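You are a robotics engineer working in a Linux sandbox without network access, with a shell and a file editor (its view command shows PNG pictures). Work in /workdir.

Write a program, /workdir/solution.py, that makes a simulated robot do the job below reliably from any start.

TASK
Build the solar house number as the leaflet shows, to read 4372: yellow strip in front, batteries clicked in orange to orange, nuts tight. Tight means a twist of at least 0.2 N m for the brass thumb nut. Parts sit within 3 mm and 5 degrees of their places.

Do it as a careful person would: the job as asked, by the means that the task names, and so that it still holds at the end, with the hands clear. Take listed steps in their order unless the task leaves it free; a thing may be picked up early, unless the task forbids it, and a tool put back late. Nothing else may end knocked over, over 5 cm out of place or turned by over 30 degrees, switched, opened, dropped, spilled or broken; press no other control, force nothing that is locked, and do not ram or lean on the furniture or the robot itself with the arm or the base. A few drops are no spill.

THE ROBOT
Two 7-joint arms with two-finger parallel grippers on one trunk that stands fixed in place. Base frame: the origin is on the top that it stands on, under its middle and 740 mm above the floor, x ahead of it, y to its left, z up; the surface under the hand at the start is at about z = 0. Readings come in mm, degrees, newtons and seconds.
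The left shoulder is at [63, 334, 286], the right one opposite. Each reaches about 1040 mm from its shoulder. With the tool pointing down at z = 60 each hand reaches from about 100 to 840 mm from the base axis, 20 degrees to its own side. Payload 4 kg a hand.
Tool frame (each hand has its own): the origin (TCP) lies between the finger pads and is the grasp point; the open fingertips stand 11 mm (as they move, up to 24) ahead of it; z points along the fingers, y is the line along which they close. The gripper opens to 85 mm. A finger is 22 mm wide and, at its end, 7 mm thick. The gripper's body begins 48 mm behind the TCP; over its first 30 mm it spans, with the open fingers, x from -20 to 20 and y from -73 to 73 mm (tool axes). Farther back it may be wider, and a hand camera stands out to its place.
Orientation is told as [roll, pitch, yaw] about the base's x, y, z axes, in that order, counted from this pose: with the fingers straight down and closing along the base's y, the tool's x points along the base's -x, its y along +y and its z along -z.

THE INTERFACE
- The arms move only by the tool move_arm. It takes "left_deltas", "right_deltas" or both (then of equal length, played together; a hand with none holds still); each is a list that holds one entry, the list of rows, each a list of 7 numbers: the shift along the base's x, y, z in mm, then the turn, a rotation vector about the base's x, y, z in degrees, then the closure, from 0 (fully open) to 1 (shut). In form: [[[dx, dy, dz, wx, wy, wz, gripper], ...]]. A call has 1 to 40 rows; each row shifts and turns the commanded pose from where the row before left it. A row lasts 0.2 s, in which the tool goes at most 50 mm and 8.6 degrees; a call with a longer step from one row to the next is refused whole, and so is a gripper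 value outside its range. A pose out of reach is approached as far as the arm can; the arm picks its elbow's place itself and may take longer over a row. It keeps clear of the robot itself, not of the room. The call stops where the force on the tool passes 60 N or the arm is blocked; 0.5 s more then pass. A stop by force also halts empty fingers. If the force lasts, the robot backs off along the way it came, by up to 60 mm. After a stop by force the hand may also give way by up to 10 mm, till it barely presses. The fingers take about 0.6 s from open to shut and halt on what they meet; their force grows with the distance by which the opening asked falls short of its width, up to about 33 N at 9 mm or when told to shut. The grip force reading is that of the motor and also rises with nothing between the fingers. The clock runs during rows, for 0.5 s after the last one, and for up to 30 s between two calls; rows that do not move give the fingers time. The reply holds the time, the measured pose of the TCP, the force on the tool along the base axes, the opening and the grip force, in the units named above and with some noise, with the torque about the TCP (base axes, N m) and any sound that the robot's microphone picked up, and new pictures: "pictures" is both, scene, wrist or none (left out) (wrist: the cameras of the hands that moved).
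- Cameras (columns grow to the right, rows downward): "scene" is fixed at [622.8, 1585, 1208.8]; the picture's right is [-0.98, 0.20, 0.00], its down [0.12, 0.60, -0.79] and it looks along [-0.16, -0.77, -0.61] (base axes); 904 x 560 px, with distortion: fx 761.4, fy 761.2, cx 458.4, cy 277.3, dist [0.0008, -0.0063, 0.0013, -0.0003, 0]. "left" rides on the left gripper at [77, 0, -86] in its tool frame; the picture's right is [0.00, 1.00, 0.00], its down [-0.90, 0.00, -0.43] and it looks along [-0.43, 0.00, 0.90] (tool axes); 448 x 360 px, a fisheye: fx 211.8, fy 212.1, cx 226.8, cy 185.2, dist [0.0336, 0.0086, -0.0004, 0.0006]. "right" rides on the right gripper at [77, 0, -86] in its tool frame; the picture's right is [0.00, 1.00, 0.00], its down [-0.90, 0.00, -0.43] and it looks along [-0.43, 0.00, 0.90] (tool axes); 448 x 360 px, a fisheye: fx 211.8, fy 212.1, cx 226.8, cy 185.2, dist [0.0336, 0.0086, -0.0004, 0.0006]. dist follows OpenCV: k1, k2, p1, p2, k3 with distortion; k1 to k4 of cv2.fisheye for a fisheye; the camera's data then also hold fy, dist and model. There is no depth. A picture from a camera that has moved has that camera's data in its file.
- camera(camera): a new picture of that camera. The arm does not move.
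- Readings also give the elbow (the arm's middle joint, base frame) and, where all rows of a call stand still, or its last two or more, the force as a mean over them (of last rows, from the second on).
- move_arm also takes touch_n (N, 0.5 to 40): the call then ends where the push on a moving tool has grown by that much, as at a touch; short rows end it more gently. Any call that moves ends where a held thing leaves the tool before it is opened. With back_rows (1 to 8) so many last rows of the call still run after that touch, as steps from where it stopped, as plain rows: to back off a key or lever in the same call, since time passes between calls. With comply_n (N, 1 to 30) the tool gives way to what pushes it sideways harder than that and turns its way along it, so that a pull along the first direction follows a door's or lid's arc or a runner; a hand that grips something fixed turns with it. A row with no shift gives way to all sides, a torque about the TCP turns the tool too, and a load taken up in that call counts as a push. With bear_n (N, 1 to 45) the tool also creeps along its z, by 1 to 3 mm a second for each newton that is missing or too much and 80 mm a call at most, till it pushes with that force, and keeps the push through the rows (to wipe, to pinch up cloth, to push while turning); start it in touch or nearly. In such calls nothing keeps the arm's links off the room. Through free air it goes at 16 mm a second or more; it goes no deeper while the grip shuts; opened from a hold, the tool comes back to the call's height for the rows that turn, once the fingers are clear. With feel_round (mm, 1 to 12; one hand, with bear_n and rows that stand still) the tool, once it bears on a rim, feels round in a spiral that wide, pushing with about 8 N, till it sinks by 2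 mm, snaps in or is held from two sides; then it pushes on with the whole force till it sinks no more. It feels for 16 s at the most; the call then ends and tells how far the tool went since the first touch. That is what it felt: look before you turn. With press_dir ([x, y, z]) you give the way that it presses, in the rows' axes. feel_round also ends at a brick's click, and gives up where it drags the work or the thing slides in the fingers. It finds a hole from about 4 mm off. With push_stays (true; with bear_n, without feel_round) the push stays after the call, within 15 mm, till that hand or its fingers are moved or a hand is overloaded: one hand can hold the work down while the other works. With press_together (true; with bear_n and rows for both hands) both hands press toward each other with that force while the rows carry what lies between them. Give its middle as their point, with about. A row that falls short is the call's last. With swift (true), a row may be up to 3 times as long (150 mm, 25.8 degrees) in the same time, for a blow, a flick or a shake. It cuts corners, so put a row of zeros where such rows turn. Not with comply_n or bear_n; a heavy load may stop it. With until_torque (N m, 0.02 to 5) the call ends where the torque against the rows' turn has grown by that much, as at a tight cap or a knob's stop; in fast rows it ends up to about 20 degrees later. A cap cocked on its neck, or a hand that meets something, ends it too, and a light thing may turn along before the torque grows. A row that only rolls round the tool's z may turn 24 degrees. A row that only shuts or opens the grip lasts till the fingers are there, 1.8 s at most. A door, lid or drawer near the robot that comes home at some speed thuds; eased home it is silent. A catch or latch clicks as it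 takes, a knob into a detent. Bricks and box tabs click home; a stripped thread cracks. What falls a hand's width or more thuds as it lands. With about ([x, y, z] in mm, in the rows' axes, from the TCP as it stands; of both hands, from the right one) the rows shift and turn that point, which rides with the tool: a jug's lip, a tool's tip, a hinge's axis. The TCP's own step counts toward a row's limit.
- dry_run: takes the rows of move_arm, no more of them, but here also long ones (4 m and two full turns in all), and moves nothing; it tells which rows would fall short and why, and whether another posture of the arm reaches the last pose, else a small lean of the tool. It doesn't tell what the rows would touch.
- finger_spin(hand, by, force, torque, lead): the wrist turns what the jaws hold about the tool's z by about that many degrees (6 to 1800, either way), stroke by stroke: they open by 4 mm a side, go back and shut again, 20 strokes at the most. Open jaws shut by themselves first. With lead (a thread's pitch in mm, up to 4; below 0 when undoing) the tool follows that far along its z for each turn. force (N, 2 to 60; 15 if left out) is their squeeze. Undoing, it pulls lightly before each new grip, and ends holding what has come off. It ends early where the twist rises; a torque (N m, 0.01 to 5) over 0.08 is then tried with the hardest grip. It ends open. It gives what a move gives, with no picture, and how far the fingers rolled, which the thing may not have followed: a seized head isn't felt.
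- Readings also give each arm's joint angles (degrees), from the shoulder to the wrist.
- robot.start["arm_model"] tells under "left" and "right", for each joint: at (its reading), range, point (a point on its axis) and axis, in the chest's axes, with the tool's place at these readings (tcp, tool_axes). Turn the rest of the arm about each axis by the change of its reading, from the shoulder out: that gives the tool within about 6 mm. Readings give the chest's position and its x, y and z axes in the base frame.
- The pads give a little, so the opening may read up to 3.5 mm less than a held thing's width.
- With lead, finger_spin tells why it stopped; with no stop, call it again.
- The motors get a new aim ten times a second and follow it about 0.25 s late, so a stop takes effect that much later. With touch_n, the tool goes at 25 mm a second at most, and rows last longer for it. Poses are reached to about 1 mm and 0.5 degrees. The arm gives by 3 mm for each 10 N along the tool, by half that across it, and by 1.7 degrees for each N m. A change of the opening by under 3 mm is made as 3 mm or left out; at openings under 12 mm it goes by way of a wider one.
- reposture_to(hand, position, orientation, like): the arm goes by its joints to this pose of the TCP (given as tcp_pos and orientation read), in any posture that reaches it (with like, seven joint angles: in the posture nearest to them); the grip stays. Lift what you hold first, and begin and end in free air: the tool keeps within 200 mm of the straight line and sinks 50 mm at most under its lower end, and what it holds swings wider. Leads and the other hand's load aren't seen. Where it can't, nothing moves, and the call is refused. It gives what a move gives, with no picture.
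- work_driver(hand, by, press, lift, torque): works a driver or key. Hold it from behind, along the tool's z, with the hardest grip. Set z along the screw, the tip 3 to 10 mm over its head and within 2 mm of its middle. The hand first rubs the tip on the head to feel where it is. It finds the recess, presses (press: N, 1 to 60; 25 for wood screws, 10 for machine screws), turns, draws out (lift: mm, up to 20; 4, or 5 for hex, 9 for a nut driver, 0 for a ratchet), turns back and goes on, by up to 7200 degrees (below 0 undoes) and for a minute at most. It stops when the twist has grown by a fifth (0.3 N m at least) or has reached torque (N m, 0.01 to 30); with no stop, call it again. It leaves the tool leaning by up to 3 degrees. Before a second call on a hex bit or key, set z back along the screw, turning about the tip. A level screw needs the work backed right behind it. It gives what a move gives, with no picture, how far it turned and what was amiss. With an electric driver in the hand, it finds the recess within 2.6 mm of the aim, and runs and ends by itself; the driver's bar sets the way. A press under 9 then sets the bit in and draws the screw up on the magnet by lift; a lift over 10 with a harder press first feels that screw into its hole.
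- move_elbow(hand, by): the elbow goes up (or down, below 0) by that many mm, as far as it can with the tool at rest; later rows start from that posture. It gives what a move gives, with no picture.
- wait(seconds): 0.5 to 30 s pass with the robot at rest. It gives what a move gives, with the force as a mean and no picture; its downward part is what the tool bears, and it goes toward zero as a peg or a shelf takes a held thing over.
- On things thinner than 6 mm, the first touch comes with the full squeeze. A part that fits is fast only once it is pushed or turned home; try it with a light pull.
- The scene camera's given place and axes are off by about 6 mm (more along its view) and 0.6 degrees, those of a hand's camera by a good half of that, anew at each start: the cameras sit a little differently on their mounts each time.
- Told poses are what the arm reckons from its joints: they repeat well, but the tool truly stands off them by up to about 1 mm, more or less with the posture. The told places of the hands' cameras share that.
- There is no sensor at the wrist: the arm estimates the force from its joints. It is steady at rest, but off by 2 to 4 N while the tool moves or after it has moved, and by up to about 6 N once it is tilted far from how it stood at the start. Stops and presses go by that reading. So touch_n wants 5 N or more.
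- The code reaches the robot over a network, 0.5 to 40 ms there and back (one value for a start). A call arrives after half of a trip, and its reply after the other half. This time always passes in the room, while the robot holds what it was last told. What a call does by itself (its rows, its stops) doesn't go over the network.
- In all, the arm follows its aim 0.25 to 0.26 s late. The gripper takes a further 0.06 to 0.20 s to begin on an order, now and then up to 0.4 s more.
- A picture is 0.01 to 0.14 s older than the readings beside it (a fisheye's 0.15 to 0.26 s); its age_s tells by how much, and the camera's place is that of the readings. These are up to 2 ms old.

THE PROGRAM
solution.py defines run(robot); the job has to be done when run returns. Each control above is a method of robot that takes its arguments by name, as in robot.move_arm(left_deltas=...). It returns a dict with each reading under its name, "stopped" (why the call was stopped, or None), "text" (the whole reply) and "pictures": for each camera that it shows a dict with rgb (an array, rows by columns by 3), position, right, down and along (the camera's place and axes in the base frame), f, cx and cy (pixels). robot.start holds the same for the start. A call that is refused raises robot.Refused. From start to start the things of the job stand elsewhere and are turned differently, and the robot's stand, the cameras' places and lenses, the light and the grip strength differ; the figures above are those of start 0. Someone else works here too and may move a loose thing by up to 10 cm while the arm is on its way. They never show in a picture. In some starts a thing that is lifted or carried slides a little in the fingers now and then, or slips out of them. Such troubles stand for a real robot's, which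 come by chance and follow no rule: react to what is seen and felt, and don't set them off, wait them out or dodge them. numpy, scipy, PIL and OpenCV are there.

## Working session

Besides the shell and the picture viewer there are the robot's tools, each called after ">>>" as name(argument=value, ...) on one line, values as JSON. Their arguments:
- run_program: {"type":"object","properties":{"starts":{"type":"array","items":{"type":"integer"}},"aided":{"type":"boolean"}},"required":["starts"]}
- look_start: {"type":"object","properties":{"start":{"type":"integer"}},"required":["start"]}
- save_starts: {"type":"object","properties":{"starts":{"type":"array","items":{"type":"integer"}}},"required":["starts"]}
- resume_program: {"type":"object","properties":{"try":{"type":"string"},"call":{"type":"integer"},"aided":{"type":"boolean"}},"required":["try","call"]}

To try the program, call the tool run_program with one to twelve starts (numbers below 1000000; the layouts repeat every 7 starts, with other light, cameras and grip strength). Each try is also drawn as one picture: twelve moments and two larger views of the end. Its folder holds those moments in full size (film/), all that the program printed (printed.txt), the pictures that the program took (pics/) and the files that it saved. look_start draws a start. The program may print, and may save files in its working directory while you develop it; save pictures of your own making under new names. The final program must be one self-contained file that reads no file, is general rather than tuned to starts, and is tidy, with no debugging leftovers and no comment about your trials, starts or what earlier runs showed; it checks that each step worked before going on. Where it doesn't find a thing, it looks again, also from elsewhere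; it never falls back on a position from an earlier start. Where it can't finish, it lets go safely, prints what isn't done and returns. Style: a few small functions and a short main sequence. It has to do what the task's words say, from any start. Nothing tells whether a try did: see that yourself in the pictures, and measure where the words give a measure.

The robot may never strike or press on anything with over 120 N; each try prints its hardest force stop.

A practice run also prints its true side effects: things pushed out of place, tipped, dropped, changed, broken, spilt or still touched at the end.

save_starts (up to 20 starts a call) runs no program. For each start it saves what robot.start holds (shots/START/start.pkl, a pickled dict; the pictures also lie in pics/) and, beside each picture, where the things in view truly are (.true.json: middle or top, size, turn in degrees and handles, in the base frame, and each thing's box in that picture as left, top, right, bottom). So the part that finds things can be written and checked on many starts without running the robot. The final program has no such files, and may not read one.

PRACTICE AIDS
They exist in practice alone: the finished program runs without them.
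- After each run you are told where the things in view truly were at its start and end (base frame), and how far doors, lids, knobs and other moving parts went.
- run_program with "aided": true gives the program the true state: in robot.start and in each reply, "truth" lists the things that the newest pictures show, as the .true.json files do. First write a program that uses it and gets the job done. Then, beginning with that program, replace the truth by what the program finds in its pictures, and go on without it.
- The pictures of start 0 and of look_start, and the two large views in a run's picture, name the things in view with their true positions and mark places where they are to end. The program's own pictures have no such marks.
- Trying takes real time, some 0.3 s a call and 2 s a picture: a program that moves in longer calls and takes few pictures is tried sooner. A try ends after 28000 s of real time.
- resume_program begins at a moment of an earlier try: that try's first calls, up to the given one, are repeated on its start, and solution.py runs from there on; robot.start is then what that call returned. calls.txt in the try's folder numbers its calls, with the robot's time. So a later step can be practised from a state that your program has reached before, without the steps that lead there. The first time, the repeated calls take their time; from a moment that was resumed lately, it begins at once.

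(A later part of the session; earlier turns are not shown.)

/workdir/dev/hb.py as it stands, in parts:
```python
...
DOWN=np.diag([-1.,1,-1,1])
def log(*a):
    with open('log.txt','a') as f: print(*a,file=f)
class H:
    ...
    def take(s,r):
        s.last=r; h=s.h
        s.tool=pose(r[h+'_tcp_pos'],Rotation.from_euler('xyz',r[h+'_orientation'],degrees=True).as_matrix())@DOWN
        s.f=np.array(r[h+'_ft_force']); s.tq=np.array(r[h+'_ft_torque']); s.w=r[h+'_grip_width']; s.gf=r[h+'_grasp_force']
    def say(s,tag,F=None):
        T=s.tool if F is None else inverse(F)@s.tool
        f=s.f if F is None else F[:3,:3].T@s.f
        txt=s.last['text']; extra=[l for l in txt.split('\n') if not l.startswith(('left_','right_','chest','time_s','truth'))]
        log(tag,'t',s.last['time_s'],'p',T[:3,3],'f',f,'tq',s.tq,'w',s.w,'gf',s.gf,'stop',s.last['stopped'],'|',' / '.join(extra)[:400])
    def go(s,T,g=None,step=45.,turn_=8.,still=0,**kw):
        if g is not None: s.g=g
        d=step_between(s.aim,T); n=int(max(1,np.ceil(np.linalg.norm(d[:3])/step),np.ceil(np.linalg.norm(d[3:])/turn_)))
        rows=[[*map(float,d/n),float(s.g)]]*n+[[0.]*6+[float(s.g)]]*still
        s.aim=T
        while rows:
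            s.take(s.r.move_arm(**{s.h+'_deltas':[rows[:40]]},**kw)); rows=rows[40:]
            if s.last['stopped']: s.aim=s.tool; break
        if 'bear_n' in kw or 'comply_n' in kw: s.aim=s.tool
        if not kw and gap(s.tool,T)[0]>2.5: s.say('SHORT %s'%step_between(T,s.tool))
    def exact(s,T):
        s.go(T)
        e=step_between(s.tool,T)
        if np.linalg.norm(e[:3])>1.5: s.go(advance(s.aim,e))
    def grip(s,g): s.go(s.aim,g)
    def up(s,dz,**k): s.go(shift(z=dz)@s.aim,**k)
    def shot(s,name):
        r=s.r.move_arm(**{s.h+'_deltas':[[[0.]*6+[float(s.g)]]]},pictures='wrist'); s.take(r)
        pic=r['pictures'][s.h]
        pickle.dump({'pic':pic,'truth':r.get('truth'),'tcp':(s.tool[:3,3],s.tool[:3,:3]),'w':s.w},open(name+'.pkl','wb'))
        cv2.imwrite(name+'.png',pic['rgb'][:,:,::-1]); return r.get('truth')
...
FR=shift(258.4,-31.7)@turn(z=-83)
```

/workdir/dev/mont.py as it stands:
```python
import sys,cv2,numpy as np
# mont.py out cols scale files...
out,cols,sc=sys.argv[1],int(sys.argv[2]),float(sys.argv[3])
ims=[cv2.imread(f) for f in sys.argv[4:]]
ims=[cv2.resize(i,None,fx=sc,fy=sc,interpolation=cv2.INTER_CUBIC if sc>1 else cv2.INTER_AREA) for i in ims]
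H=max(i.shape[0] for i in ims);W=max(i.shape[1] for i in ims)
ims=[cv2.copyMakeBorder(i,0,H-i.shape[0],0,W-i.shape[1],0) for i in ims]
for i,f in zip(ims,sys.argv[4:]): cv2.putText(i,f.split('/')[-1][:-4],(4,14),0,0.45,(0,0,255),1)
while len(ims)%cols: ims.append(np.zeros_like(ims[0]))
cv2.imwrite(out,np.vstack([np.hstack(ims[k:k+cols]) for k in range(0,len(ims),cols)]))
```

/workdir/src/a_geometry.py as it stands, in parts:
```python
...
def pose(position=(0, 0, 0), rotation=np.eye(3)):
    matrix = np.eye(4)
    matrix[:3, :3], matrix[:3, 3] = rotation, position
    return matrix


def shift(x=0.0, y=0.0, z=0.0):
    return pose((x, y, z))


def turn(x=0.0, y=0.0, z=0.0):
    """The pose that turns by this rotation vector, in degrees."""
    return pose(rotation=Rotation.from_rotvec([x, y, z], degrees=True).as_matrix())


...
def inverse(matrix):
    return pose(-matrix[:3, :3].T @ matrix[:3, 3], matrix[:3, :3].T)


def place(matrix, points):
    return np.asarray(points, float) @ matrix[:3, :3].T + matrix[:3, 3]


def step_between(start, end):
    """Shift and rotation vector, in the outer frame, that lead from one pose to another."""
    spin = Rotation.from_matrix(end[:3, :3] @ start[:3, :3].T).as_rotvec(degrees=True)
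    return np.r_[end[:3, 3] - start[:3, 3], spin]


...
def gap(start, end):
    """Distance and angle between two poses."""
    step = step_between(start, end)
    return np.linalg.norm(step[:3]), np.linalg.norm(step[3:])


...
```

```bash
cd /workdir; cat runs/008_start4/log.txt | cut -c1-260; r=runs/008_start4; python3 dev/mont.py v/a.png 3 1.4 $r/post1.png $r/post2.png $r/post4.png $r/t3.png $r/t6.png $r/t8.png
```

```text
tile [340. 306.  53.] -64.0
at t 21.6 p [ 1.16 -0.12 31.  ] f [-0.14  1.07 -2.5 ] tq [-0.26  0.1   0.3 ] w 29.6 gf 0.0 stop None | left joints allow a turn about the tool's z of: [20.0, -360.0]
shut t 23.5 p [ 1.03 -0.17 31.4 ] f [-0.37  1.29 -2.1 ] tq [-0.29  0.09  0.31] w 9.1 gf 26.3 stop None | left joints allow a turn about the tool's z of: [20.0, -360.0]
lift t 25.4 p [ 0.9  -0.21 61.7 ] f [ 0.89  0.46 -2.3 ] tq [ 0.    0.27 -0.02] w 9.1 gf 27.4 stop None | left joints allow a turn about the tool's z of: [30.0, -360.0]
[{'name': 'house number frame', 'centre': [258.0, -32.0, 65.0], 'size': [330.0, 80.0, 129.0], 'yaw': -83.0, 'tilt': 0, 'foot_top_z': [0.0, 129.0]}, {'name': 'number four tile', 'centre': [246.0, 70.0, 128.0], 'size': [60.0, 9.0, 90.0], 'yaw': -83.0, 'tilt': 0,
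above 0 0 t 33.6 p [  0.32  -0.21 103.2 ] f [ 0.71  0.01 -1.3 ] tq [0.08 0.09 0.06] w 9.1 gf 27.0 stop None | left joints allow a turn about the tool's z of: [50.0, -360.0]
   down t 36.0 p [ 0.9  -0.38 76.  ] f [-0.1   1.62 -1.3 ] tq [-0.14  0.31  0.17] w 9.1 gf 26.8 stop None | left joints allow a turn about the tool's z of: [50.0, -360.0]
above 1 0 t 37.9 p [  1.53  -0.16 103.  ] f [ 0.73  1.02 -0.9 ] tq [-0.01  0.29 -0.05] w 9.1 gf 27.1 stop None | left joints allow a turn about the tool's z of: [50.0, -360.0]
   down t 40.2 p [ 1.81 -0.39 76.  ] f [ 0.42  1.76 -1.9 ] tq [-0.02  0.41  0.2 ] w 9.1 gf 27.2 stop None | left joints allow a turn about the tool's z of: [50.0, -360.0]
above 2 0 t 42.1 p [  2.62  -0.29 103.7 ] f [ 0.08  1.5  -2.2 ] tq [-0.14  0.38 -0.06] w 9.1 gf 27.3 stop None | left joints allow a turn about the tool's z of: [50.0, -360.0]
   down t 44.4 p [ 2.02 -0.32 75.7 ] f [-1.92 -0.87 -1.2 ] tq [-0.38 -0.04  0.25] w 9.1 gf 26.7 stop None | left joints allow a turn about the tool's z of: [50.0, -360.0]
above 3 0 t 46.3 p [  4.01  -0.46 103.1 ] f [ 0.28  0.67 -1.9 ] tq [-0.06  0.26 -0.02] w 9.1 gf 27.0 stop None | left joints allow a turn about the tool's z of: [50.0, -360.0]
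   down t 47.9 p [ 2.1  -0.43 92.3 ] f [-3.31  0.91 -1.5 ] tq [-0.3   0.28  0.02] w 9.1 gf 27.0 stop stopped in row 6 (left hand): the force on the tool changed by as much as was asked; the commanded pose now lies on the row's line, as far along as the tool go
above -1 0 t 49.6 p [  0.28   0.3  103.2 ] f [ 0.59  2.35 -0.2 ] tq [-0.13  0.44  0.14] w 9.1 gf 26.9 stop None | left joints allow a turn about the tool's z of: [50.0, -360.0]
   down t 52.0 p [ 0.28 -0.51 76.3 ] f [-0.11  1.53 -1.2 ] tq [-0.21  0.3   0.24] w 9.1 gf 27.0 stop None | left joints allow a turn about the tool's z of: [50.0, -360.0]
above -2 0 t 53.8 p [ -0.66   0.01 103.6 ] f [ 0.57  2.15 -3.6 ] tq [-0.12  0.44  0.14] w 9.1 gf 27.0 stop None | left joints allow a turn about the tool's z of: [50.0, -360.0]
   down t 55.9 p [-0.12 -0.46 86.4 ] f [ 1.21 -0.85 -1.5 ] tq [-0.11  0.33  0.12] w 9.1 gf 26.8 stop stopped in row 8 (left hand): the force on the tool changed by as much as was asked; the commanded pose now lies on the row's line, as far along as the tool go
above -3 0 t 57.6 p [ -4.01   0.62 103.1 ] f [-1.31  1.67 -0.8 ] tq [-0.27  0.39  0.14] w 9.1 gf 26.2 stop None | left joints allow a turn about the tool's z of: [50.0, -360.0]
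   down t 59.0 p [-3.48  0.86 96.1 ] f [-0.17 -0.58 -0.3 ] tq [-0.01  0.11  0.24] w 9.1 gf 27.2 stop stopped in row 4 (left hand): the force on the tool changed by as much as was asked; the commanded pose now lies on the row's line, as far along as the tool go
above 0 1 t 60.5 p [ -0.19   0.56 102.5 ] f [-0.26  0.33 -2.4 ] tq [-0.1   0.29  0.22] w 9.1 gf 26.7 stop None | left joints allow a turn about the tool's z of: [50.0, -360.0]
   down t 62.8 p [-0.14  0.15 76.6 ] f [-0.06 -1.3   0.3 ] tq [-0.32  0.47  0.3 ] w 9.1 gf 26.9 stop None | left joints allow a turn about the tool's z of: [50.0, -360.0]
above 0 2 t 64.7 p [  0.16   1.82 103.2 ] f [-1.07  2.75 -2.9 ] tq [-0.29  0.53  0.03] w 9.1 gf 27.0 stop None | left joints allow a turn about the tool's z of: [50.0, -360.0]
   down t 66.0 p [ 0.11  2.23 96.2 ] f [0.36 2.07 0.  ] tq [0.05 0.38 0.09] w 9.1 gf 27.0 stop stopped in row 4 (left hand): the force on the tool changed by as much as was asked; the commanded pose now lies on the row's line, as far along as the tool got | le
above 0 3 t 67.5 p [ -0.24   2.68 103.1 ] f [-2.57  0.42 -2.8 ] tq [-0.45  0.11 -0.02] w 9.1 gf 26.8 stop None | left joints allow a turn about the tool's z of: [50.0, -360.0]
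   down t 68.9 p [-0.12  2.77 96.3 ] f [-2.27  1.19  1.1 ] tq [-0.39  0.18  0.12] w 9.1 gf 26.5 stop stopped in row 4 (left hand): the force on the tool changed by as much as was asked; the commanded pose now lies on the row's line, as far along as the tool go
above 0 -1 t 70.4 p [  0.5   -1.14 103.1 ] f [-0.55  2.08 -1.6 ] tq [-0.23  0.35  0.05] w 9.1 gf 27.6 stop None | left joints allow a turn about the tool's z of: [50.0, -360.0]
   down t 72.7 p [ 0.9  -1.19 76.5 ] f [ 3.17  0.42 -0.6 ] tq [-0.2   0.16  0.24] w 9.1 gf 26.7 stop None | left joints allow a turn about the tool's z of: [50.0, -360.0]
above 0 -2 t 74.6 p [  0.61  -1.96 102.6 ] f [-1.57  1.2  -1.7 ] tq [-0.36  0.27  0.13] w 9.1 gf 27.4 stop None | left joints allow a turn about the tool's z of: [50.0, -360.0]
   down t 76.6 p [ 0.54 -2.45 86.8 ] f [ 0.56  2.95 -1.2 ] tq [-0.18  0.49  0.16] w 9.1 gf 26.1 stop stopped in row 7 (left hand): the force on the tool changed by as much as was asked; the commanded pose now lies on the row's line, as far along as the tool go
above 0 -3 t 78.2 p [ -0.27  -2.56 102.8 ] f [-1.53  3.11 -2.  ] tq [-0.31  0.55  0.05] w 9.1 gf 26.5 stop None | left joints allow a turn about the tool's z of: [50.0, -360.0]
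   down t 80.6 p [ 0.48 -2.14 76.6 ] f [ 0.93  4.32 -0.1 ] tq [-0.35  0.19  0.12] w 9.1 gf 26.5 stop None | left joints allow a turn about the tool's z of: [50.0, -360.0]
seat t 87.2 p [ 0.32 -0.21 32.1 ] f [0.85 0.4  0.  ] tq [-0.31  0.4   0.18] w 9.1 gf 27.0 stop stopped in row 16 (left hand): the force on the tool changed by as much as was asked; the commanded pose now lies on the row's line, as far along as the tool got | l
[{'name': 'house number frame', 'centre': [258.0, -32.0, 65.0], 'size': [330.0, 80.0, 129.0], 'yaw': -83.0, 'tilt': 0, 'foot_top_z': [0.0, 129.0]}, {'name': 'number four tile', 'centre': [245.0, 70.0, 59.0], 'size': [60.0, 9.0, 90.0], 'yaw': -83.0, 'tilt': 0, 
```

View /workdir/v/a.png

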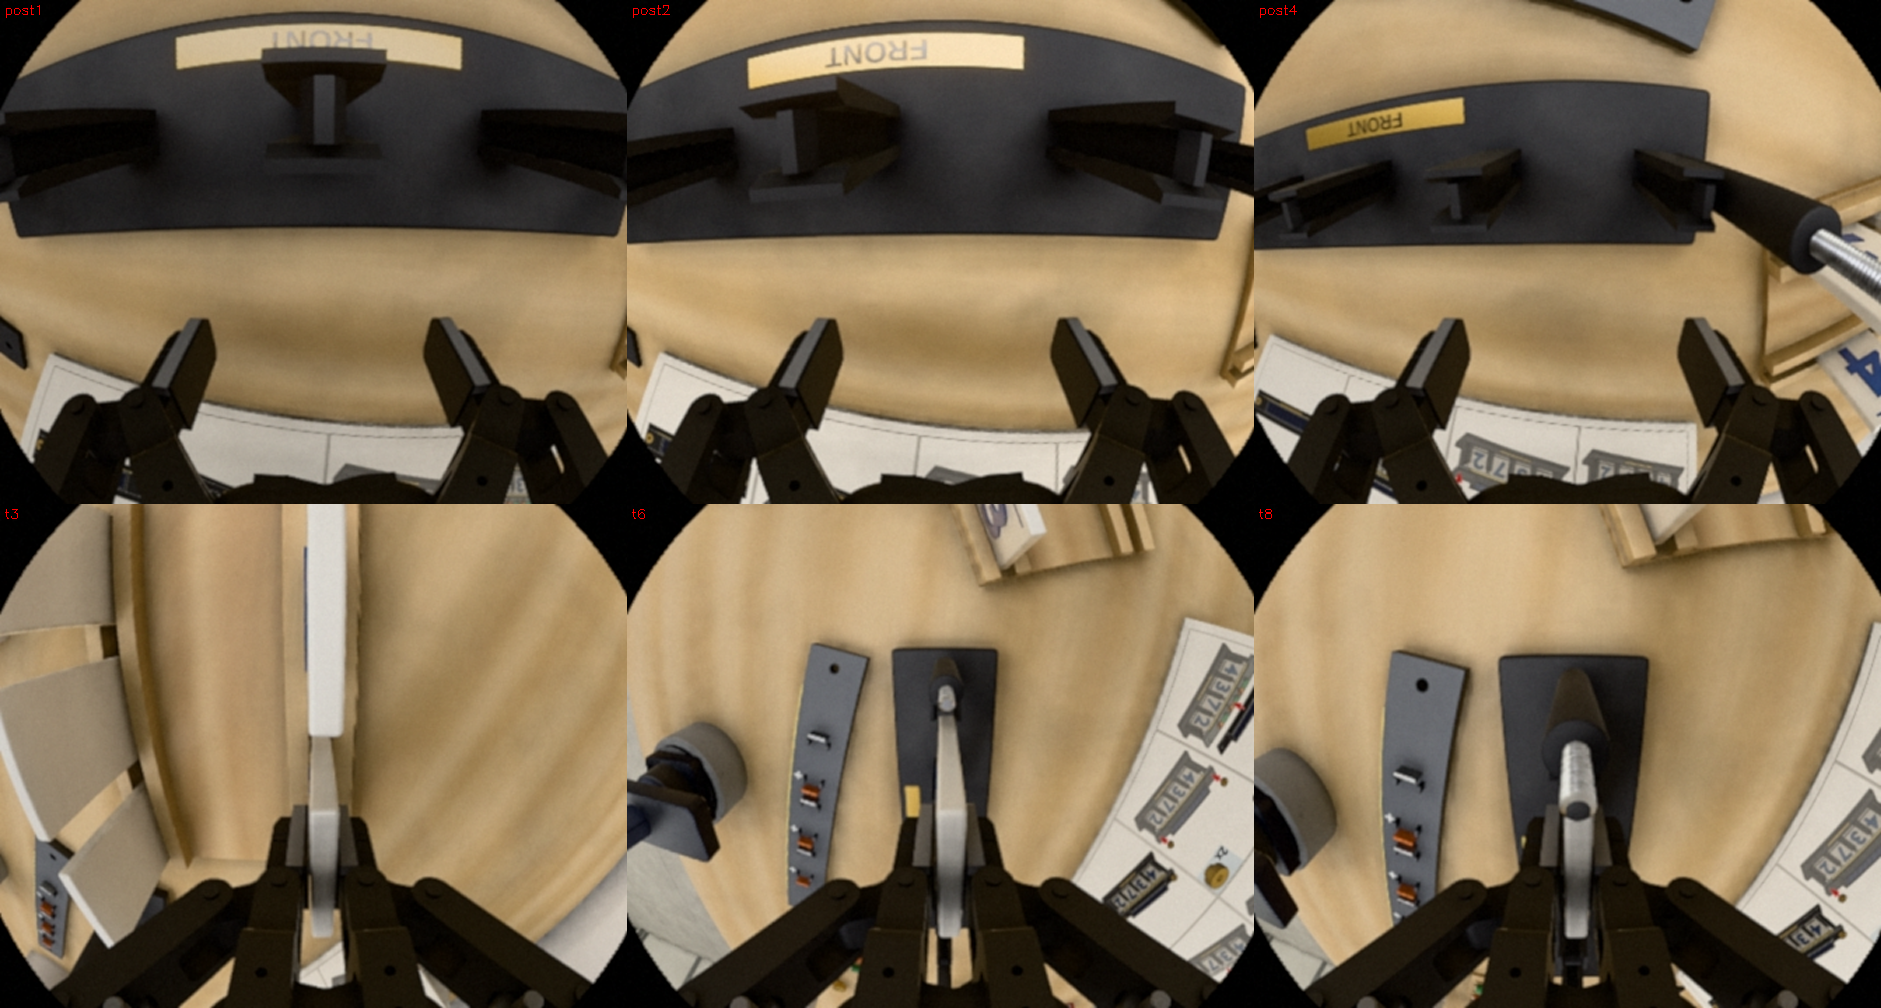

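```bash
cd /workdir; sed -i "s/if not l.startswith(('left_','right_','chest','time_s','truth'))/if not l.startswith(('left','right','chest','time_s','truth','stopped'))/; s/'stop',s.last\['stopped'\]/'stop',str(s.last['stopped'])[:60]/" dev/hb.py
cat > dev/p2.py <<'EOF'
def tip(w): return np.sqrt(57.15**2-(w/2-4.9)**2)-32.6
def show(tr,*names): log([(t['name'][-7:],place(inverse(FR),t['centre']).round(1).tolist(),t['yaw'],t['tilt']) for t in tr if any(n in t['name'] for n in names)])
def run(robot):
    L,R=H(robot,'left',.65),H(robot,'right')
    L.up(150); L.go(shift(330,480,380)@DOWN)
    R.take(L.last)
    # fingertip height by touch
    for g in (0,.4,.83,1):
        R.go(shift(300,-280,60)@turn(z=90)@DOWN,g=g,still=3); R.go(shift(300,-280,tip(85*(1-g))+6)@turn(z=90)@DOWN); R.go(shift(300,-280,0)@turn(z=90)@DOWN,step=1,touch_n=6); R.say(f'table {tip(85*(1-g)):.1f}')
    R.go(shift(300,-280,200)@turn(z=90)@DOWN,g=.3)
    T=shift(123.3,-37.9)@turn(z=-101.7)
    G=shift(20,-1,tip(50)+2)@DOWN
    R.go(shift(z=180)@T@G); show(R.shot('r0'),'rail')
    R.go(shift(z=40)@T@G); R.shot('r1')
    R.exact(T@G); R.say('at',T); R.grip(1); R.say('shut',T); R.shot('r2')
    R.up(30,step=10); R.say('lift',T); R.up(130); show(R.shot('r3'),'rail','frame')
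    S=FR@shift(z=106)
    R.go(S@shift(0,-60,40)@G); R.shot('r4')
    R.exact(S@shift(0,0,32)@G); show(R.shot('r5'),'rail','frame')
    for k,(dx,dy,a) in enumerate([(0,0,0),(1.5,0,0),(-1.5,0,0),(0,1.5,0),(0,-1.5,0),(2.5,0,0),(-2.5,0,0),(0,2.5,0),(0,-2.5,0),(0,0,.5),(0,0,-.5),(0,0,1),(0,0,-1)]):
        O=S@shift(dx,dy)@turn(z=a)
        R.go(shift(z=32)@O@G); R.say(f'above {dx} {dy} {a}',S@pose(G[:3,3]))
        R.go(shift(z=-3)@O@G,step=4,touch_n=9); R.say(f'   down',S@pose(G[:3,3]))
        R.go(shift(z=34)@O@G,step=10); show(R.shot(f'rr{k}'),'rail','frame')
    R.go(shift(z=32)@S@G)
    R.go(shift(z=-3)@S@G,step=4,touch_n=9); R.say(f'   down',S@pose(G[:3,3])); R.shot('r6')
    R.grip(.3); R.up(80); show(R.shot('r7'),'rail','frame')
EOF
cat src/a_geometry.py dev/hb.py dev/p2.py > solution.py
```

```text
(no output)
```

>>> resume_program(try="008_start4", call=77, aided=true)

```text
start 4: the program ran to its end; ended at 223 s after 89 calls; force stops 0; side effects: none; picture: runs/009_start4/film.png
truly, at the start (base frame, mm): house number frame middle [258.0, -32.0, 65.0], turned -83.0 degrees; number four tile middle [340.0, 306.0, 53.0], turned -64.0 degrees; number three tile middle [258.0, 224.0, 53.0], turned -64.0 degrees; number seven tile middle [304.0, 378.0, 53.0], turned -64.0 degrees; number two tile middle [189.0, 363.0, 53.0], turned -64.0 degrees; lamp rail middle [122.0, -38.0, 11.0], turned -102.0 degrees; solar panel hood middle [363.0, -407.0, 12.0], turned -113.0 degrees; solar light battery middle [185.0, -269.0, 13.0], turned -12.0 degrees; solar light battery middle [176.0, -310.0, 13.0], turned 168.0 degrees; solar light battery middle [168.0, -351.0, 13.0], turned -12.0 degrees; brass thumb nut middle [109.0, -456.0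, 8.0], turned -107.0 degrees; brass thumb nut middle [208.0, -479.0, 8.0], turned -67.0 degrees; leaflet middle [526.0, -11.0, 133.0], turned -95.0 degrees; number five tile middle [224.0, 293.0, 53.0], turned -64.0 degrees; cell rest middle [176.0, -310.0, 4.0], turned -102.0 degrees; grooved tile rack middle [273.0, 318.0, 11.0], turned -64.0 degrees
truly, at the end (base frame, mm): house number frame middle [258.0, -32.0, 65.0], turned -83.0 degrees; number four tile middle [245.0, 70.0, 59.0], turned -83.0 degrees; number three tile middle [258.0, 224.0, 53.0], turned -64.0 degrees; number seven tile middle [304.0, 378.0, 53.0], turned -64.0 degrees; number two tile middle [189.0, 363.0, 53.0], turned -64.0 degrees; lamp rail middle [122.0, -38.0, 11.0], turned -102.0 degrees; solar panel hood middle [363.0, -407.0, 12.0], turned -113.0 degrees; solar light battery middle [185.0, -269.0, 13.0], turned -12.0 degrees; solar light battery middle [176.0, -310.0, 13.0], turned 168.0 degrees; solar light battery middle [168.0, -351.0, 13.0], turned -12.0 degrees; brass thumb nut middle [109.0, -456.0, 8.0], turned -107.0 degrees; brass thumb nut middle [208.0, -479.0, 8.0], turned -67.0 degrees; number five tile middle [224.0, 293.0, 53.0], turned -64.0 degrees; grooved tile rack middle [273.0, 318.0, 11.0], turned -64.0 degrees; wall plug box middle [610.0, -600.0, 20.0], turned -83.0 degrees
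```

```bash
cd /workdir; cat runs/009_start4/log.txt | cut -c1-200; r=runs/009_start4; python3 dev/mont.py v/a.png 3 1.4 $r/r0.png $r/r1.png $r/r2.png $r/r3.png $r/r4.png $r/r5.png
```

```text
table 10.4 t 103.8 p [ 301.7 -279.4   10.7] f [ 1.3 -1.2 -0.1] tq [ 0.29  0.17 -0.09] w 85.1 gf 0.5 stop stopped in row 9 (right hand): the force on the tool changed | 
table 20.7 t 108.6 p [ 298.8 -280.5   20.7] f [2.  0.1 0. ] tq [ 0.06  0.18 -0.08] w 51.2 gf 0.5 stop stopped in row 9 (right hand): the force on the tool changed | 
table 24.5 t 115.8 p [ 301.1 -280.2   24.1] f [ 1.7  0.6 -0.2] tq [-0.09  0.26  0.16] w 14.4 gf 0.0 stop stopped in row 10 (right hand): the force on the tool change | 
table 24.3 t 124.4 p [ 299.5 -280.1   23.8] f [ 1.   0.3 -0.3] tq [-0.05  0.21 -0.05] w 0.0 gf 19.4 stop stopped in row 10 (right hand): the force on the tool change | 
SHORT [ 135.83 -166.72   -2.3     0.12    0.03 -125.9 ] t 127.5 p [ 254.1 -224.   200.6] f [ 1.2 -1.9 -1.4] tq [0.28 0.13 0.07] w 60.0 gf 0.0 stop None | 
[('mp rail', [-10.4, -136.2, 11.0], -102.0, 0)]
SHORT [ 135.93 -166.62  125.4     0.12    0.03 -125.9 ] t 129.0 p [ 254.2 -223.9  188.3] f [-0.8 -0.7  0.1] tq [ 0.2  -0.14  0.02] w 60.0 gf 0.0 stop None | 
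SHORT [ 135.93 -166.72  165.4     0.12    0.03 -125.9 ] t 130.5 p [ 254.2 -224.   188.3] f [-0.7 -0.7  0.1] tq [ 0.21 -0.12  0.02] w 60.0 gf 0.2 stop None | 
SHORT [ 271.87 -333.44  330.8    -0.1    -0.03  108.2 ] t 131.2 p [ 254.2 -224.   188.3] f [-0.6 -0.8  0. ] tq [ 0.21 -0.09  0.01] w 60.0 gf 0.1 stop None | 
at t 131.2 p [155.69 165.92 188.3 ] f [ 0.91 -0.43  0.  ] tq [ 0.21 -0.09  0.01] w 60.0 gf 0.1 stop None | 
SHORT [ 271.87 -333.44  330.7    -0.1    -0.03  108.2 ] t 132.6 p [ 254.2 -224.   188.2] f [-0.6 -0.7  0.2] tq [ 0.19 -0.09  0.01] w 0.0 gf 21.5 stop None | 
shut t 132.6 p [155.69 165.92 188.2 ] f [ 0.81 -0.45  0.2 ] tq [ 0.19 -0.09  0.01] w 0.0 gf 21.5 stop None | 
SHORT [ 271.37 -332.84  331.7    -0.13   -0.14  108.2 ] t 134.4 p [ 253.7 -223.4  219.2] f [ 1.1 -0.1 -1.6] tq [-0.03  0.08  0.03] w 0.0 gf 21.7 stop None | 
lift t 134.4 p [155.2  165.31 219.2 ] f [-0.13  1.1  -1.6 ] tq [-0.03  0.08  0.03] w 0.0 gf 21.7 stop None | 
SHORT [ 269.77 -333.04  215.8    -0.24   -0.12  108.2 ] t 135.2 p [ 252.1 -223.6  233.3] f [ 1.7 -1.8 -1.8] tq [ 0.23  0.12 -0.02] w 0.0 gf 21.9 stop None | 
[('r frame', [0.2, -0.4, 65.0], -83.0, 0), ('mp rail', [-10.4, -136.2, 11.0], -102.0, 0)]
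SHORT [ 270.41 -332.42  215.1     0.06    0.1   108.3 ] t 139.4 p [ 470.7 -391.4  384. ] f [-0.9 -0.6 -1.2] tq [ 0.   -0.29 -0.05] w 0.0 gf 21.9 stop None | 
SHORT [ 270.66 -332.33  215.3     0.37    0.19  108.3 ] t 141.1 p [ 530.5 -384.   376.2] f [-0.8 -0.1 -2.5] tq [-0.01 -0.09 -0.11] w 0.0 gf 21.9 stop None | 
SHORT [ 279.31 -341.75  221.1     0.29    0.45  110.9 ] t 145.3 p [268.5 -61.1 166.7] f [ 0.1 -1.4 -0.2] tq [0.26 0.05 0.04] w 0.0 gf 22.2 stop None | 
[('r frame', [0.2, -0.4, 65.0], -83.0, 0), ('mp rail', [-10.4, -136.2, 11.0], -102.0, 0)]
SHORT [ 278.96 -341.53  221.7     0.32    0.1   111.3 ] t 149.9 p [ 538.8 -393.2  382.6] f [ 1.4 -0.7 -0.2] tq [ 0.17  0.12 -0.03] w 0.0 gf 21.8 stop None | 
above 0 0 0 t 149.9 p [372.98 235.25 253.7 ] f [ 0.87  1.3  -0.2 ] tq [ 0.17  0.12 -0.03] w 0.0 gf 21.8 stop None | 
   down t 152.2 p [372.67 235.19 218.7 ] f [ 0.13  1.09 -1.  ] tq [0.01 0.19 0.11] w 0.0 gf 21.6 stop None | 
SHORT [ 278.96 -341.33  221.9     0.      0.    111.1 ] t 153.6 p [ 538.8 -393.   384.8] f [ 0.9 -0.5 -2.6] tq [0.03 0.04 0.02] w 0.0 gf 21.5 stop None | 
[('r frame', [0.2, -0.4, 65.0], -83.0, 0), ('mp rail', [-10.4, -136.2, 11.0], -102.0, 0)]
SHORT [ 279.17 -341.04  221.2     0.05    0.1   111.1 ] t 155.1 p [ 539.2 -394.2  382.1] f [ 0.2 -0.3 -1.1] tq [ 0.06 -0.11 -0.04] w 0.0 gf 21.7 stop None | 
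above 1.5 0 0 t 155.1 p [374.02 235.53 253.2 ] f [ 0.32  0.16 -1.1 ] tq [ 0.06 -0.11 -0.04] w 0.0 gf 21.7 stop None | 
   down t 157.4 p [374.47 235.07 217.6 ] f [0.4  2.47 0.7 ] tq [0.17 0.26 0.  ] w 0.0 gf 22.0 stop None | 
SHORT [ 278.37 -341.04  221.      0.05    0.1   111.1 ] t 158.7 p [ 538.4 -394.2  383.9] f [-0.7 -1.1 -2.9] tq [ 0.33  0.07 -0.13] w 0.0 gf 22.2 stop None | 
[('r frame', [0.2, -0.4, 65.0], -83.0, 0), ('mp rail', [-10.4, -136.2, 11.0], -102.0, 0)]
SHORT [ 278.34 -341.92  220.9    -0.05    0.16  111.2 ] t 160.2 p [ 538.  -392.1  381.8] f [ 1.5 -2.3 -1.2] tq [ 0.41  0.18 -0.06] w 0.0 gf 21.6 stop None | 
above -1.5 0 0 t 160.2 p [371.79 234.59 252.9 ] f [ 2.47  1.21 -1.2 ] tq [ 0.41  0.18 -0.06] w 0.0 gf 21.6 stop None | 
   down t 162.6 p [371.06 235.19 217.2 ] f [1.72 0.09 0.4 ] tq [0.34 0.04 0.07] w 0.0 gf 22.3 stop None | 
SHORT [ 278.24 -340.62  221.1     0.05    0.1   111.2 ] t 163.9 p [ 537.9 -390.8  384. ] f [ 0.7 -0.1 -1.4] tq [ 0.1  -0.02  0.09] w 0.0 gf 21.8 stop None | 
[('r frame', [0.2, -0.4, 65.0], -83.0, 0), ('mp rail', [-10.4, -136.2, 11.0], -102.0, 0)]
SHORT [ 278.57 -341.41  220.3     0.05    0.1   111.1 ] t 165.4 p [ 539.9 -392.9  381.2] f [-0.3  0.5 -0.7] tq [ 0.07 -0.1   0.11] w 0.0 gf 21.9 stop None | 
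above 0 1.5 0 t 165.4 p [372.81 236.38 252.3 ] f [-0.53 -0.24 -0.7 ] tq [ 0.07 -0.1   0.11] w 0.0 gf 21.9 stop None | 
   down t 167.7 p [373.36 236.72 217.8 ] f [ 1.68 -1.11 -0.5 ] tq [ 0.28 -0.08 -0.01] w 0.0 gf 21.8 stop None | 
SHORT [ 278.87 -341.01  220.5     0.05    0.1   111.1 ] t 169.1 p [ 540.2 -392.5  383.4] f [ 0.5 -0.2 -2. ] tq [ 0.13 -0.06 -0.05] w 0.0 gf 22.0 stop None | 
[('r frame', [0.2, -0.4, 65.0], -83.0, 0), ('mp rail', [-10.4, -136.2, 11.0], -102.0, 0)]
SHORT [ 278.54 -341.34  220.6     0.05    0.1   111.1 ] t 170.6 p [ 536.9 -393.2  381.5] f [ 2.4 -0.7 -1.2] tq [ 0.28  0.31 -0.01] w 0.0 gf 21.6 stop None | 
above 0 -1.5 0 t 170.6 p [372.75 233.37 252.6 ] f [ 0.99  2.3  -1.2 ] tq [ 0.28  0.31 -0.01] w 0.0 gf 21.6 stop None | 
   down t 172.9 p [372.65 233.38 217.3 ] f [1.67 2.92 0.2 ] tq [0.14 0.34 0.06] w 0.0 gf 21.9 stop None | 
SHORT [ 278.34 -341.14  220.1     0.05    0.1   111.1 ] t 174.3 p [ 536.7 -393.   383. ] f [ 0.6 -0.3 -2.6] tq [0.13 0.05 0.01] w 0.0 gf 21.2 stop None | 
[('r frame', [0.2, -0.4, 65.0], -83.0, 0), ('mp rail', [-10.4, -136.2, 11.0], -102.0, 0)]
SHORT [ 278.65 -341.35  220.5     0.05    0.1   111.1 ] t 175.8 p [ 538.8 -395.5  381.4] f [ 0.2 -1.1 -0.3] tq [0.17 0.06 0.05] w 0.0 gf 21.6 stop None | 
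above 2.5 0 0 t 175.8 p [375.26 234.97 252.5 ] f [ 1.12  0.06 -0.3 ] tq [0.17 0.06 0.05] w 0.0 gf 21.6 stop None | 
   down t 178.1 p [375.43 234.75 216.3 ] f [ 1.35 -0.47 -0.5 ] tq [ 0.5  -0.1   0.08] w 0.0 gf 21.7 stop None | 
SHORT [ 279.15 -340.75  219.8     0.05    0.1   111.1 ] t 179.4 p [ 539.3 -394.9  382.7] f [ 0.9 -0.3 -1.8] tq [0.07 0.01 0.01] w 0.0 gf 22.3 stop None | 
[('r frame', [0.2, -0.4, 65.0], -83.0, 0), ('mp rail', [-10.4, -136.2, 11.0], -102.0, 0)]
SHORT [ 278.86 -341.51  220.1    -0.05    0.16  111.1 ] t 180.9 p [ 538.4 -390.7  381. ] f [-1.1 -1.7 -2. ] tq [ 0.19 -0.21 -0.03] w 0.0 gf 21.5 stop None | 
above -2.5 0 0 t 180.9 p [370.45 235.16 252.1 ] f [ 1.55 -1.3  -2.  ] tq [ 0.19 -0.21 -0.03] w 0.0 gf 21.5 stop None | 
   down t 183.3 p [370.25 235.19 216.7 ] f [ 0.76  2.12 -0.3 ] tq [0.06 0.2  0.02] w 0.0 gf 21.3 stop None | 
SHORT [ 278.46 -341.11  219.4     0.05    0.1   111.2 ] t 184.6 p [ 538.  -390.3  382.3] f [ 0.5 -0.9 -2.7] tq [ 0.09  0.06 -0.13] w 0.0 gf 21.9 stop None | 
[('r frame', [0.2, -0.4, 65.0], -83.0, 0), ('mp rail', [-10.4, -136.2, 11.0], -102.0, 0)]
SHORT [ 278.77 -341.33  219.9     0.05    0.1   111.1 ] t 186.1 p [ 541.1 -392.7  380.8] f [-0.3  0.2 -0.7] tq [ 0.13 -0.11  0.02] w 0.0 gf 22.0 stop None | 
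above 0 2.5 0 t 186.1 p [372.76 237.6  251.9 ] f [-0.24 -0.27 -0.7 ] tq [ 0.13 -0.11  0.02] w 0.0 gf 22.0 stop None | 
   down t 188.5 p [372.5  237.93 216.4 ] f [-0.54  2.18  0.9 ] tq [-0.1   0.3   0.02] w 0.0 gf 21.9 stop None | 
SHORT [ 278.77 -341.43  219.7     0.05    0.1   111.1 ] t 189.8 p [ 541.1 -392.8  382.6] f [ 0.5 -1.3 -2.1] tq [0.26 0.03 0.01] w 0.0 gf 21.9 stop None | 
[('r frame', [0.2, -0.4, 65.0], -83.0, 0), ('mp rail', [-10.4, -136.2, 11.0], -102.0, 0)]
SHORT [ 278.94 -341.22  219.     -0.05    0.16  111.1 ] t 191.3 p [ 536.3 -393.2  379.9] f [ 2.5 -0.8 -0.7] tq [0.17 0.3  0.13] w 0.0 gf 21.4 stop None | 
above 0 -2.5 0 t 191.3 p [372.67 232.77 251.  ] f [ 1.1   2.38 -0.7 ] tq [0.17 0.3  0.13] w 0.0 gf 21.4 stop None | 
   down t 193.7 p [372.75 232.56 216.2 ] f [ 1.18  0.56 -0.9 ] tq [0.26 0.12 0.07] w 0.0 gf 22.2 stop None | 
SHORT [ 278.44 -340.72  219.1     0.05    0.1   111.1 ] t 195.0 p [ 535.8 -392.7  382. ] f [ 0.3 -1.7 -1.5] tq [ 0.19  0.   -0.15] w 0.0 gf 22.1 stop None | 
[('r frame', [0.2, -0.4, 65.0], -83.0, 0), ('mp rail', [-10.4, -136.2, 11.0], -102.0, 0)]
SHORT [ 279.18 -341.04  218.6     0.05    0.1   111.1 ] t 196.5 p [ 539.2 -392.7  379.5] f [ 0.2 -1.1 -1.5] tq [ 0.11 -0.05  0.03] w 0.0 gf 21.7 stop None | 
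above 0 0 0.5 t 196.5 p [372.53 235.71 250.6 ] f [ 1.12  0.06 -1.5 ] tq [ 0.11 -0.05  0.03] w 0.0 gf 21.7 stop None | 
   down t 198.8 p [373.1  235.44 215.9 ] f [0.  0.  0.1] tq [ 0.02 -0.05 -0.07] w 0.0 gf 21.5 stop None | 
SHORT [ 277.88 -340.84  219.     -0.05    0.16  111.1 ] t 200.2 p [ 537.9 -392.5  381.9] f [ 1.  -0.5 -1.1] tq [ 0.09  0.18 -0.18] w 0.0 gf 22.0 stop None | 
[('r frame', [0.2, -0.4, 65.0], -83.0, 0), ('mp rail', [-10.4, -136.2, 11.0], -102.0, 0)]
SHORT [ 278.33 -341.12  218.4     0.06    0.1   111.1 ] t 201.7 p [ 538.  -392.8  379.3] f [ 1.2 -0.7 -2.1] tq [0.22 0.33 0.03] w 0.0 gf 21.7 stop None | 
above 0 0 -0.5 t 201.7 p [372.48 234.51 250.4 ] f [ 0.84  1.11 -2.1 ] tq [0.22 0.33 0.03] w 0.0 gf 21.7 stop None | 
   down t 204.0 p [373.02 234.75 215.3 ] f [ 1.12 -0.74  1.  ] tq [ 0.2  -0.25  0.04] w 0.0 gf 21.7 stop None | 
SHORT [ 279.13 -341.12  218.6     0.06    0.1   111.2 ] t 205.3 p [ 538.8 -392.8  381.5] f [ 1.   0.3 -2.1] tq [0.12 0.   0.09] w 0.0 gf 21.9 stop None | 
[('r frame', [0.2, -0.4, 65.0], -83.0, 0), ('mp rail', [-10.4, -136.2, 11.0], -102.0, 0)]
SHORT [ 279.21 -340.66  217.8     0.05    0.11  110.8 ] t 206.8 p [ 539.4 -392.3  378.7] f [ 2.  -1.2 -1.7] tq [0.29 0.04 0.15] w 0.0 gf 22.2 stop None | 
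above 0 0 1 t 206.8 p [372.16 235.96 249.8 ] f [ 1.43  1.84 -1.7 ] tq [0.29 0.04 0.15] w 0.0 gf 22.2 stop None | 
   down t 209.2 p [372.63 235.7  215.3 ] f [-0.17 -0.58  0.  ] tq [0.07 0.   0.01] w 0.0 gf 21.7 stop None | 
SHORT [ 278.41 -340.86  218.1    -0.05    0.16  110.8 ] t 210.5 p [ 538.6 -392.5  381. ] f [ 0.3 -2.  -1.8] tq [ 0.38  0.22 -0.07] w 0.0 gf 21.8 stop None | 
[('r frame', [0.2, -0.4, 65.0], -83.0, 0), ('mp rail', [-10.4, -136.2, 11.0], -102.0, 0)]
SHORT [ 279.2  -341.21  217.9    -0.05    0.16  111.1 ] t 212.0 p [ 538.7 -392.9  378.8] f [-0.8 -0.8 -0.4] tq [ 0.2  -0.23 -0.04] w 0.0 gf 22.0 stop None | 
above 0 0 -1 t 212.0 p [372.67 235.19 249.9 ] f [ 0.7  -0.89 -0.4 ] tq [ 0.2  -0.23 -0.04] w 0.0 gf 22.0 stop None | 
   down t 214.4 p [373.1  234.63 214.7 ] f [ 0.8   0.81 -1.  ] tq [ 0.13  0.09 -0.14] w 0.0 gf 22.1 stop None | 
SHORT [ 278.8  -341.31  217.8     0.06    0.1   111.2 ] t 215.7 p [ 538.3 -393.   380.7] f [ 1.1 -1.9 -2.4] tq [0.28 0.11 0.05] w 0.0 gf 21.8 stop None | 
[('r frame', [0.2, -0.4, 65.0], -83.0, 0), ('mp rail', [-10.4, -136.2, 11.0], -102.0, 0)]
SHORT [ 278.96 -341.23  217.5     0.05    0.1   111.  ] t 217.2 p [ 538.8 -392.9  378.4] f [ 0.9 -1.4 -0.5] tq [0.26 0.05 0.04] w 0.0 gf 21.6 stop None | 
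   down t 219.6 p [373.04 234.94 214.2 ] f [ 1.14  1.07 -0.3 ] tq [ 0.32  0.14 -0.03] w 0.0 gf 21.7 stop None | 
SHORT [ 278.56 -341.03  217.6    -0.05    0.16  111.  ] t 221.7 p [ 538.4 -392.7  343.5] f [ 1.4 -1.  -0.3] tq [ 0.31  0.15 -0.03] w 60.0 gf 0.0 stop None | 
SHORT [ 277.86 -340.03  186.4     0.05    0.1   111.  ] t 222.6 p [ 537.7 -391.7  392.3] f [-0.3 -0.9 -1.2] tq [ 0.36 -0.1  -0.2 ] w 59.5 gf 0.1 stop None | 
[('r frame', [0.2, -0.4, 65.0], -83.0, 0), ('mp rail', [-10.4, -136.2, 11.0], -102.0, 0)]
```

View /workdir/v/a.png

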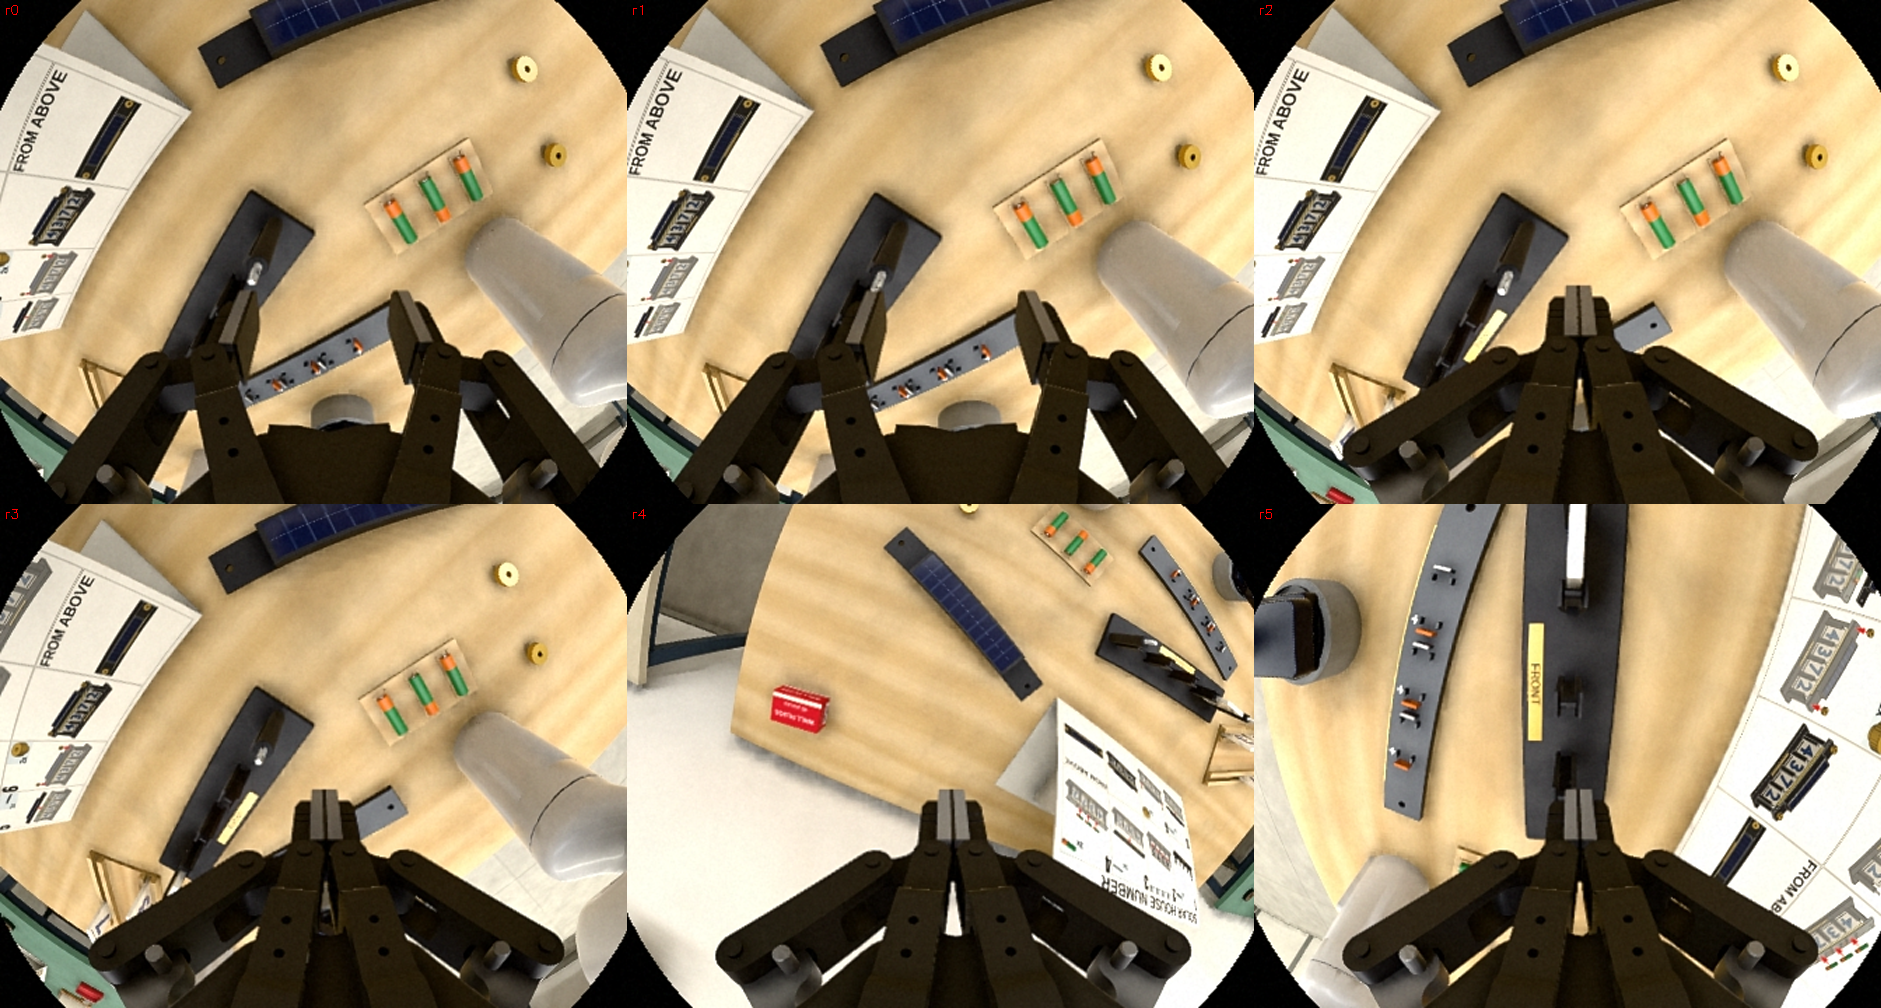

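```bash
cd /workdir; python3 - <<'EOF'
s=open('dev/hb.py').read()
s=s.replace("s.say('SHORT %s'%step_between(T,s.tool))","s.say('SHORT %s'%step_between(T,s.tool)); assert gap(s.tool,T)[0]<12")
s=s.replace("'tq',s.tq,'w',s.w,'gf',s.gf,","'w',s.w,").replace("str(s.last['stopped'])[:60]","str(s.last['stopped'])[:17]")
open('dev/hb.py','w').write(s)
s=open('dev/p2.py').read()
a=s.index("    # fingertip"); b=s.index("    T=shift(123.3")
s=s[:a]+"    R.go(shift(300,-280,250)@turn(z=-60)@DOWN,g=.3)\n"+s[b:]
s=s.replace("R.go(shift(z=32)@O@G); R.say(f'above {dx} {dy} {a}',S@pose(G[:3,3]))","R.go(shift(z=32)@O@G); log(dx,dy,a,'above',(inverse(S@pose(G[:3,3]))@R.tool)[:3,3])")
s=s.replace("show(R.shot(f'rr{k}'),'rail','frame')","show(R.shot(f'rr{k}'),'rail')")
open('dev/p2.py','w').write(s)
EOF
cat src/a_geometry.py dev/hb.py dev/p2.py > solution.py
```

```text
(no output)
```

>>> resume_program(try="008_start4", call=77, aided=true)

```text
start 4: the program ran to its end; ended at 184 s after 75 calls; force stops 0; side effects: none; picture: runs/010_start4/film.png
truly, at the start (base frame, mm): house number frame middle [258.0, -32.0, 65.0], turned -83.0 degrees; number four tile middle [340.0, 306.0, 53.0], turned -64.0 degrees; number three tile middle [258.0, 224.0, 53.0], turned -64.0 degrees; number seven tile middle [304.0, 378.0, 53.0], turned -64.0 degrees; number two tile middle [189.0, 363.0, 53.0], turned -64.0 degrees; lamp rail middle [122.0, -38.0, 11.0], turned -102.0 degrees; solar panel hood middle [363.0, -407.0, 12.0], turned -113.0 degrees; solar light battery middle [185.0, -269.0, 13.0], turned -12.0 degrees; solar light battery middle [176.0, -310.0, 13.0], turned 168.0 degrees; solar light battery middle [168.0, -351.0, 13.0], turned -12.0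 degrees; brass thumb nut middle [109.0, -456.0, 8.0], turned -107.0 degrees; brass thumb nut middle [208.0, -479.0, 8.0], turned -67.0 degrees; leaflet middle [526.0, -11.0, 133.0], turned -95.0 degrees; number five tile middle [224.0, 293.0, 53.0], turned -64.0 degrees; cell rest middle [176.0, -310.0, 4.0], turned -102.0 degrees; grooved tile rack middle [273.0, 318.0, 11.0], turned -64.0 degrees
truly, at the end (base frame, mm): house number frame middle [258.0, -32.0, 65.0], turned -83.0 degrees; number four tile middle [245.0, 70.0, 59.0], turned -83.0 degrees; number three tile middle [258.0, 224.0, 53.0], turned -64.0 degrees; number seven tile middle [304.0, 378.0, 53.0], turned -64.0 degrees; number two tile middle [189.0, 363.0, 53.0], turned -64.0 degrees; lamp rail middle [257.0, -31.0, 117.0], turned -83.0 degrees; solar panel hood middle [363.0, -407.0, 12.0], turned -113.0 degrees; solar light battery middle [185.0, -269.0, 13.0], turned -12.0 degrees; solar light battery middle [176.0, -310.0, 13.0], turned 168.0 degrees; solar light battery middle [168.0, -351.0, 13.0], turned -12.0 degrees; brass thumb nut middle [109.0, -456.0, 8.0], turned -107.0 degrees; brass thumb nut middle [208.0, -479.0, 8.0], turned -67.0 degrees; leaflet middle [526.0, -11.0, 133.0], turned -95.0 degrees; cell rest middle [176.0, -310.0, 4.0], turned -102.0 degrees; number five tile middle [224.0, 293.0, 53.0], turned -64.0 degrees; grooved tile rack middle [273.0, 318.0, 11.0], turned -64.0 degrees
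```

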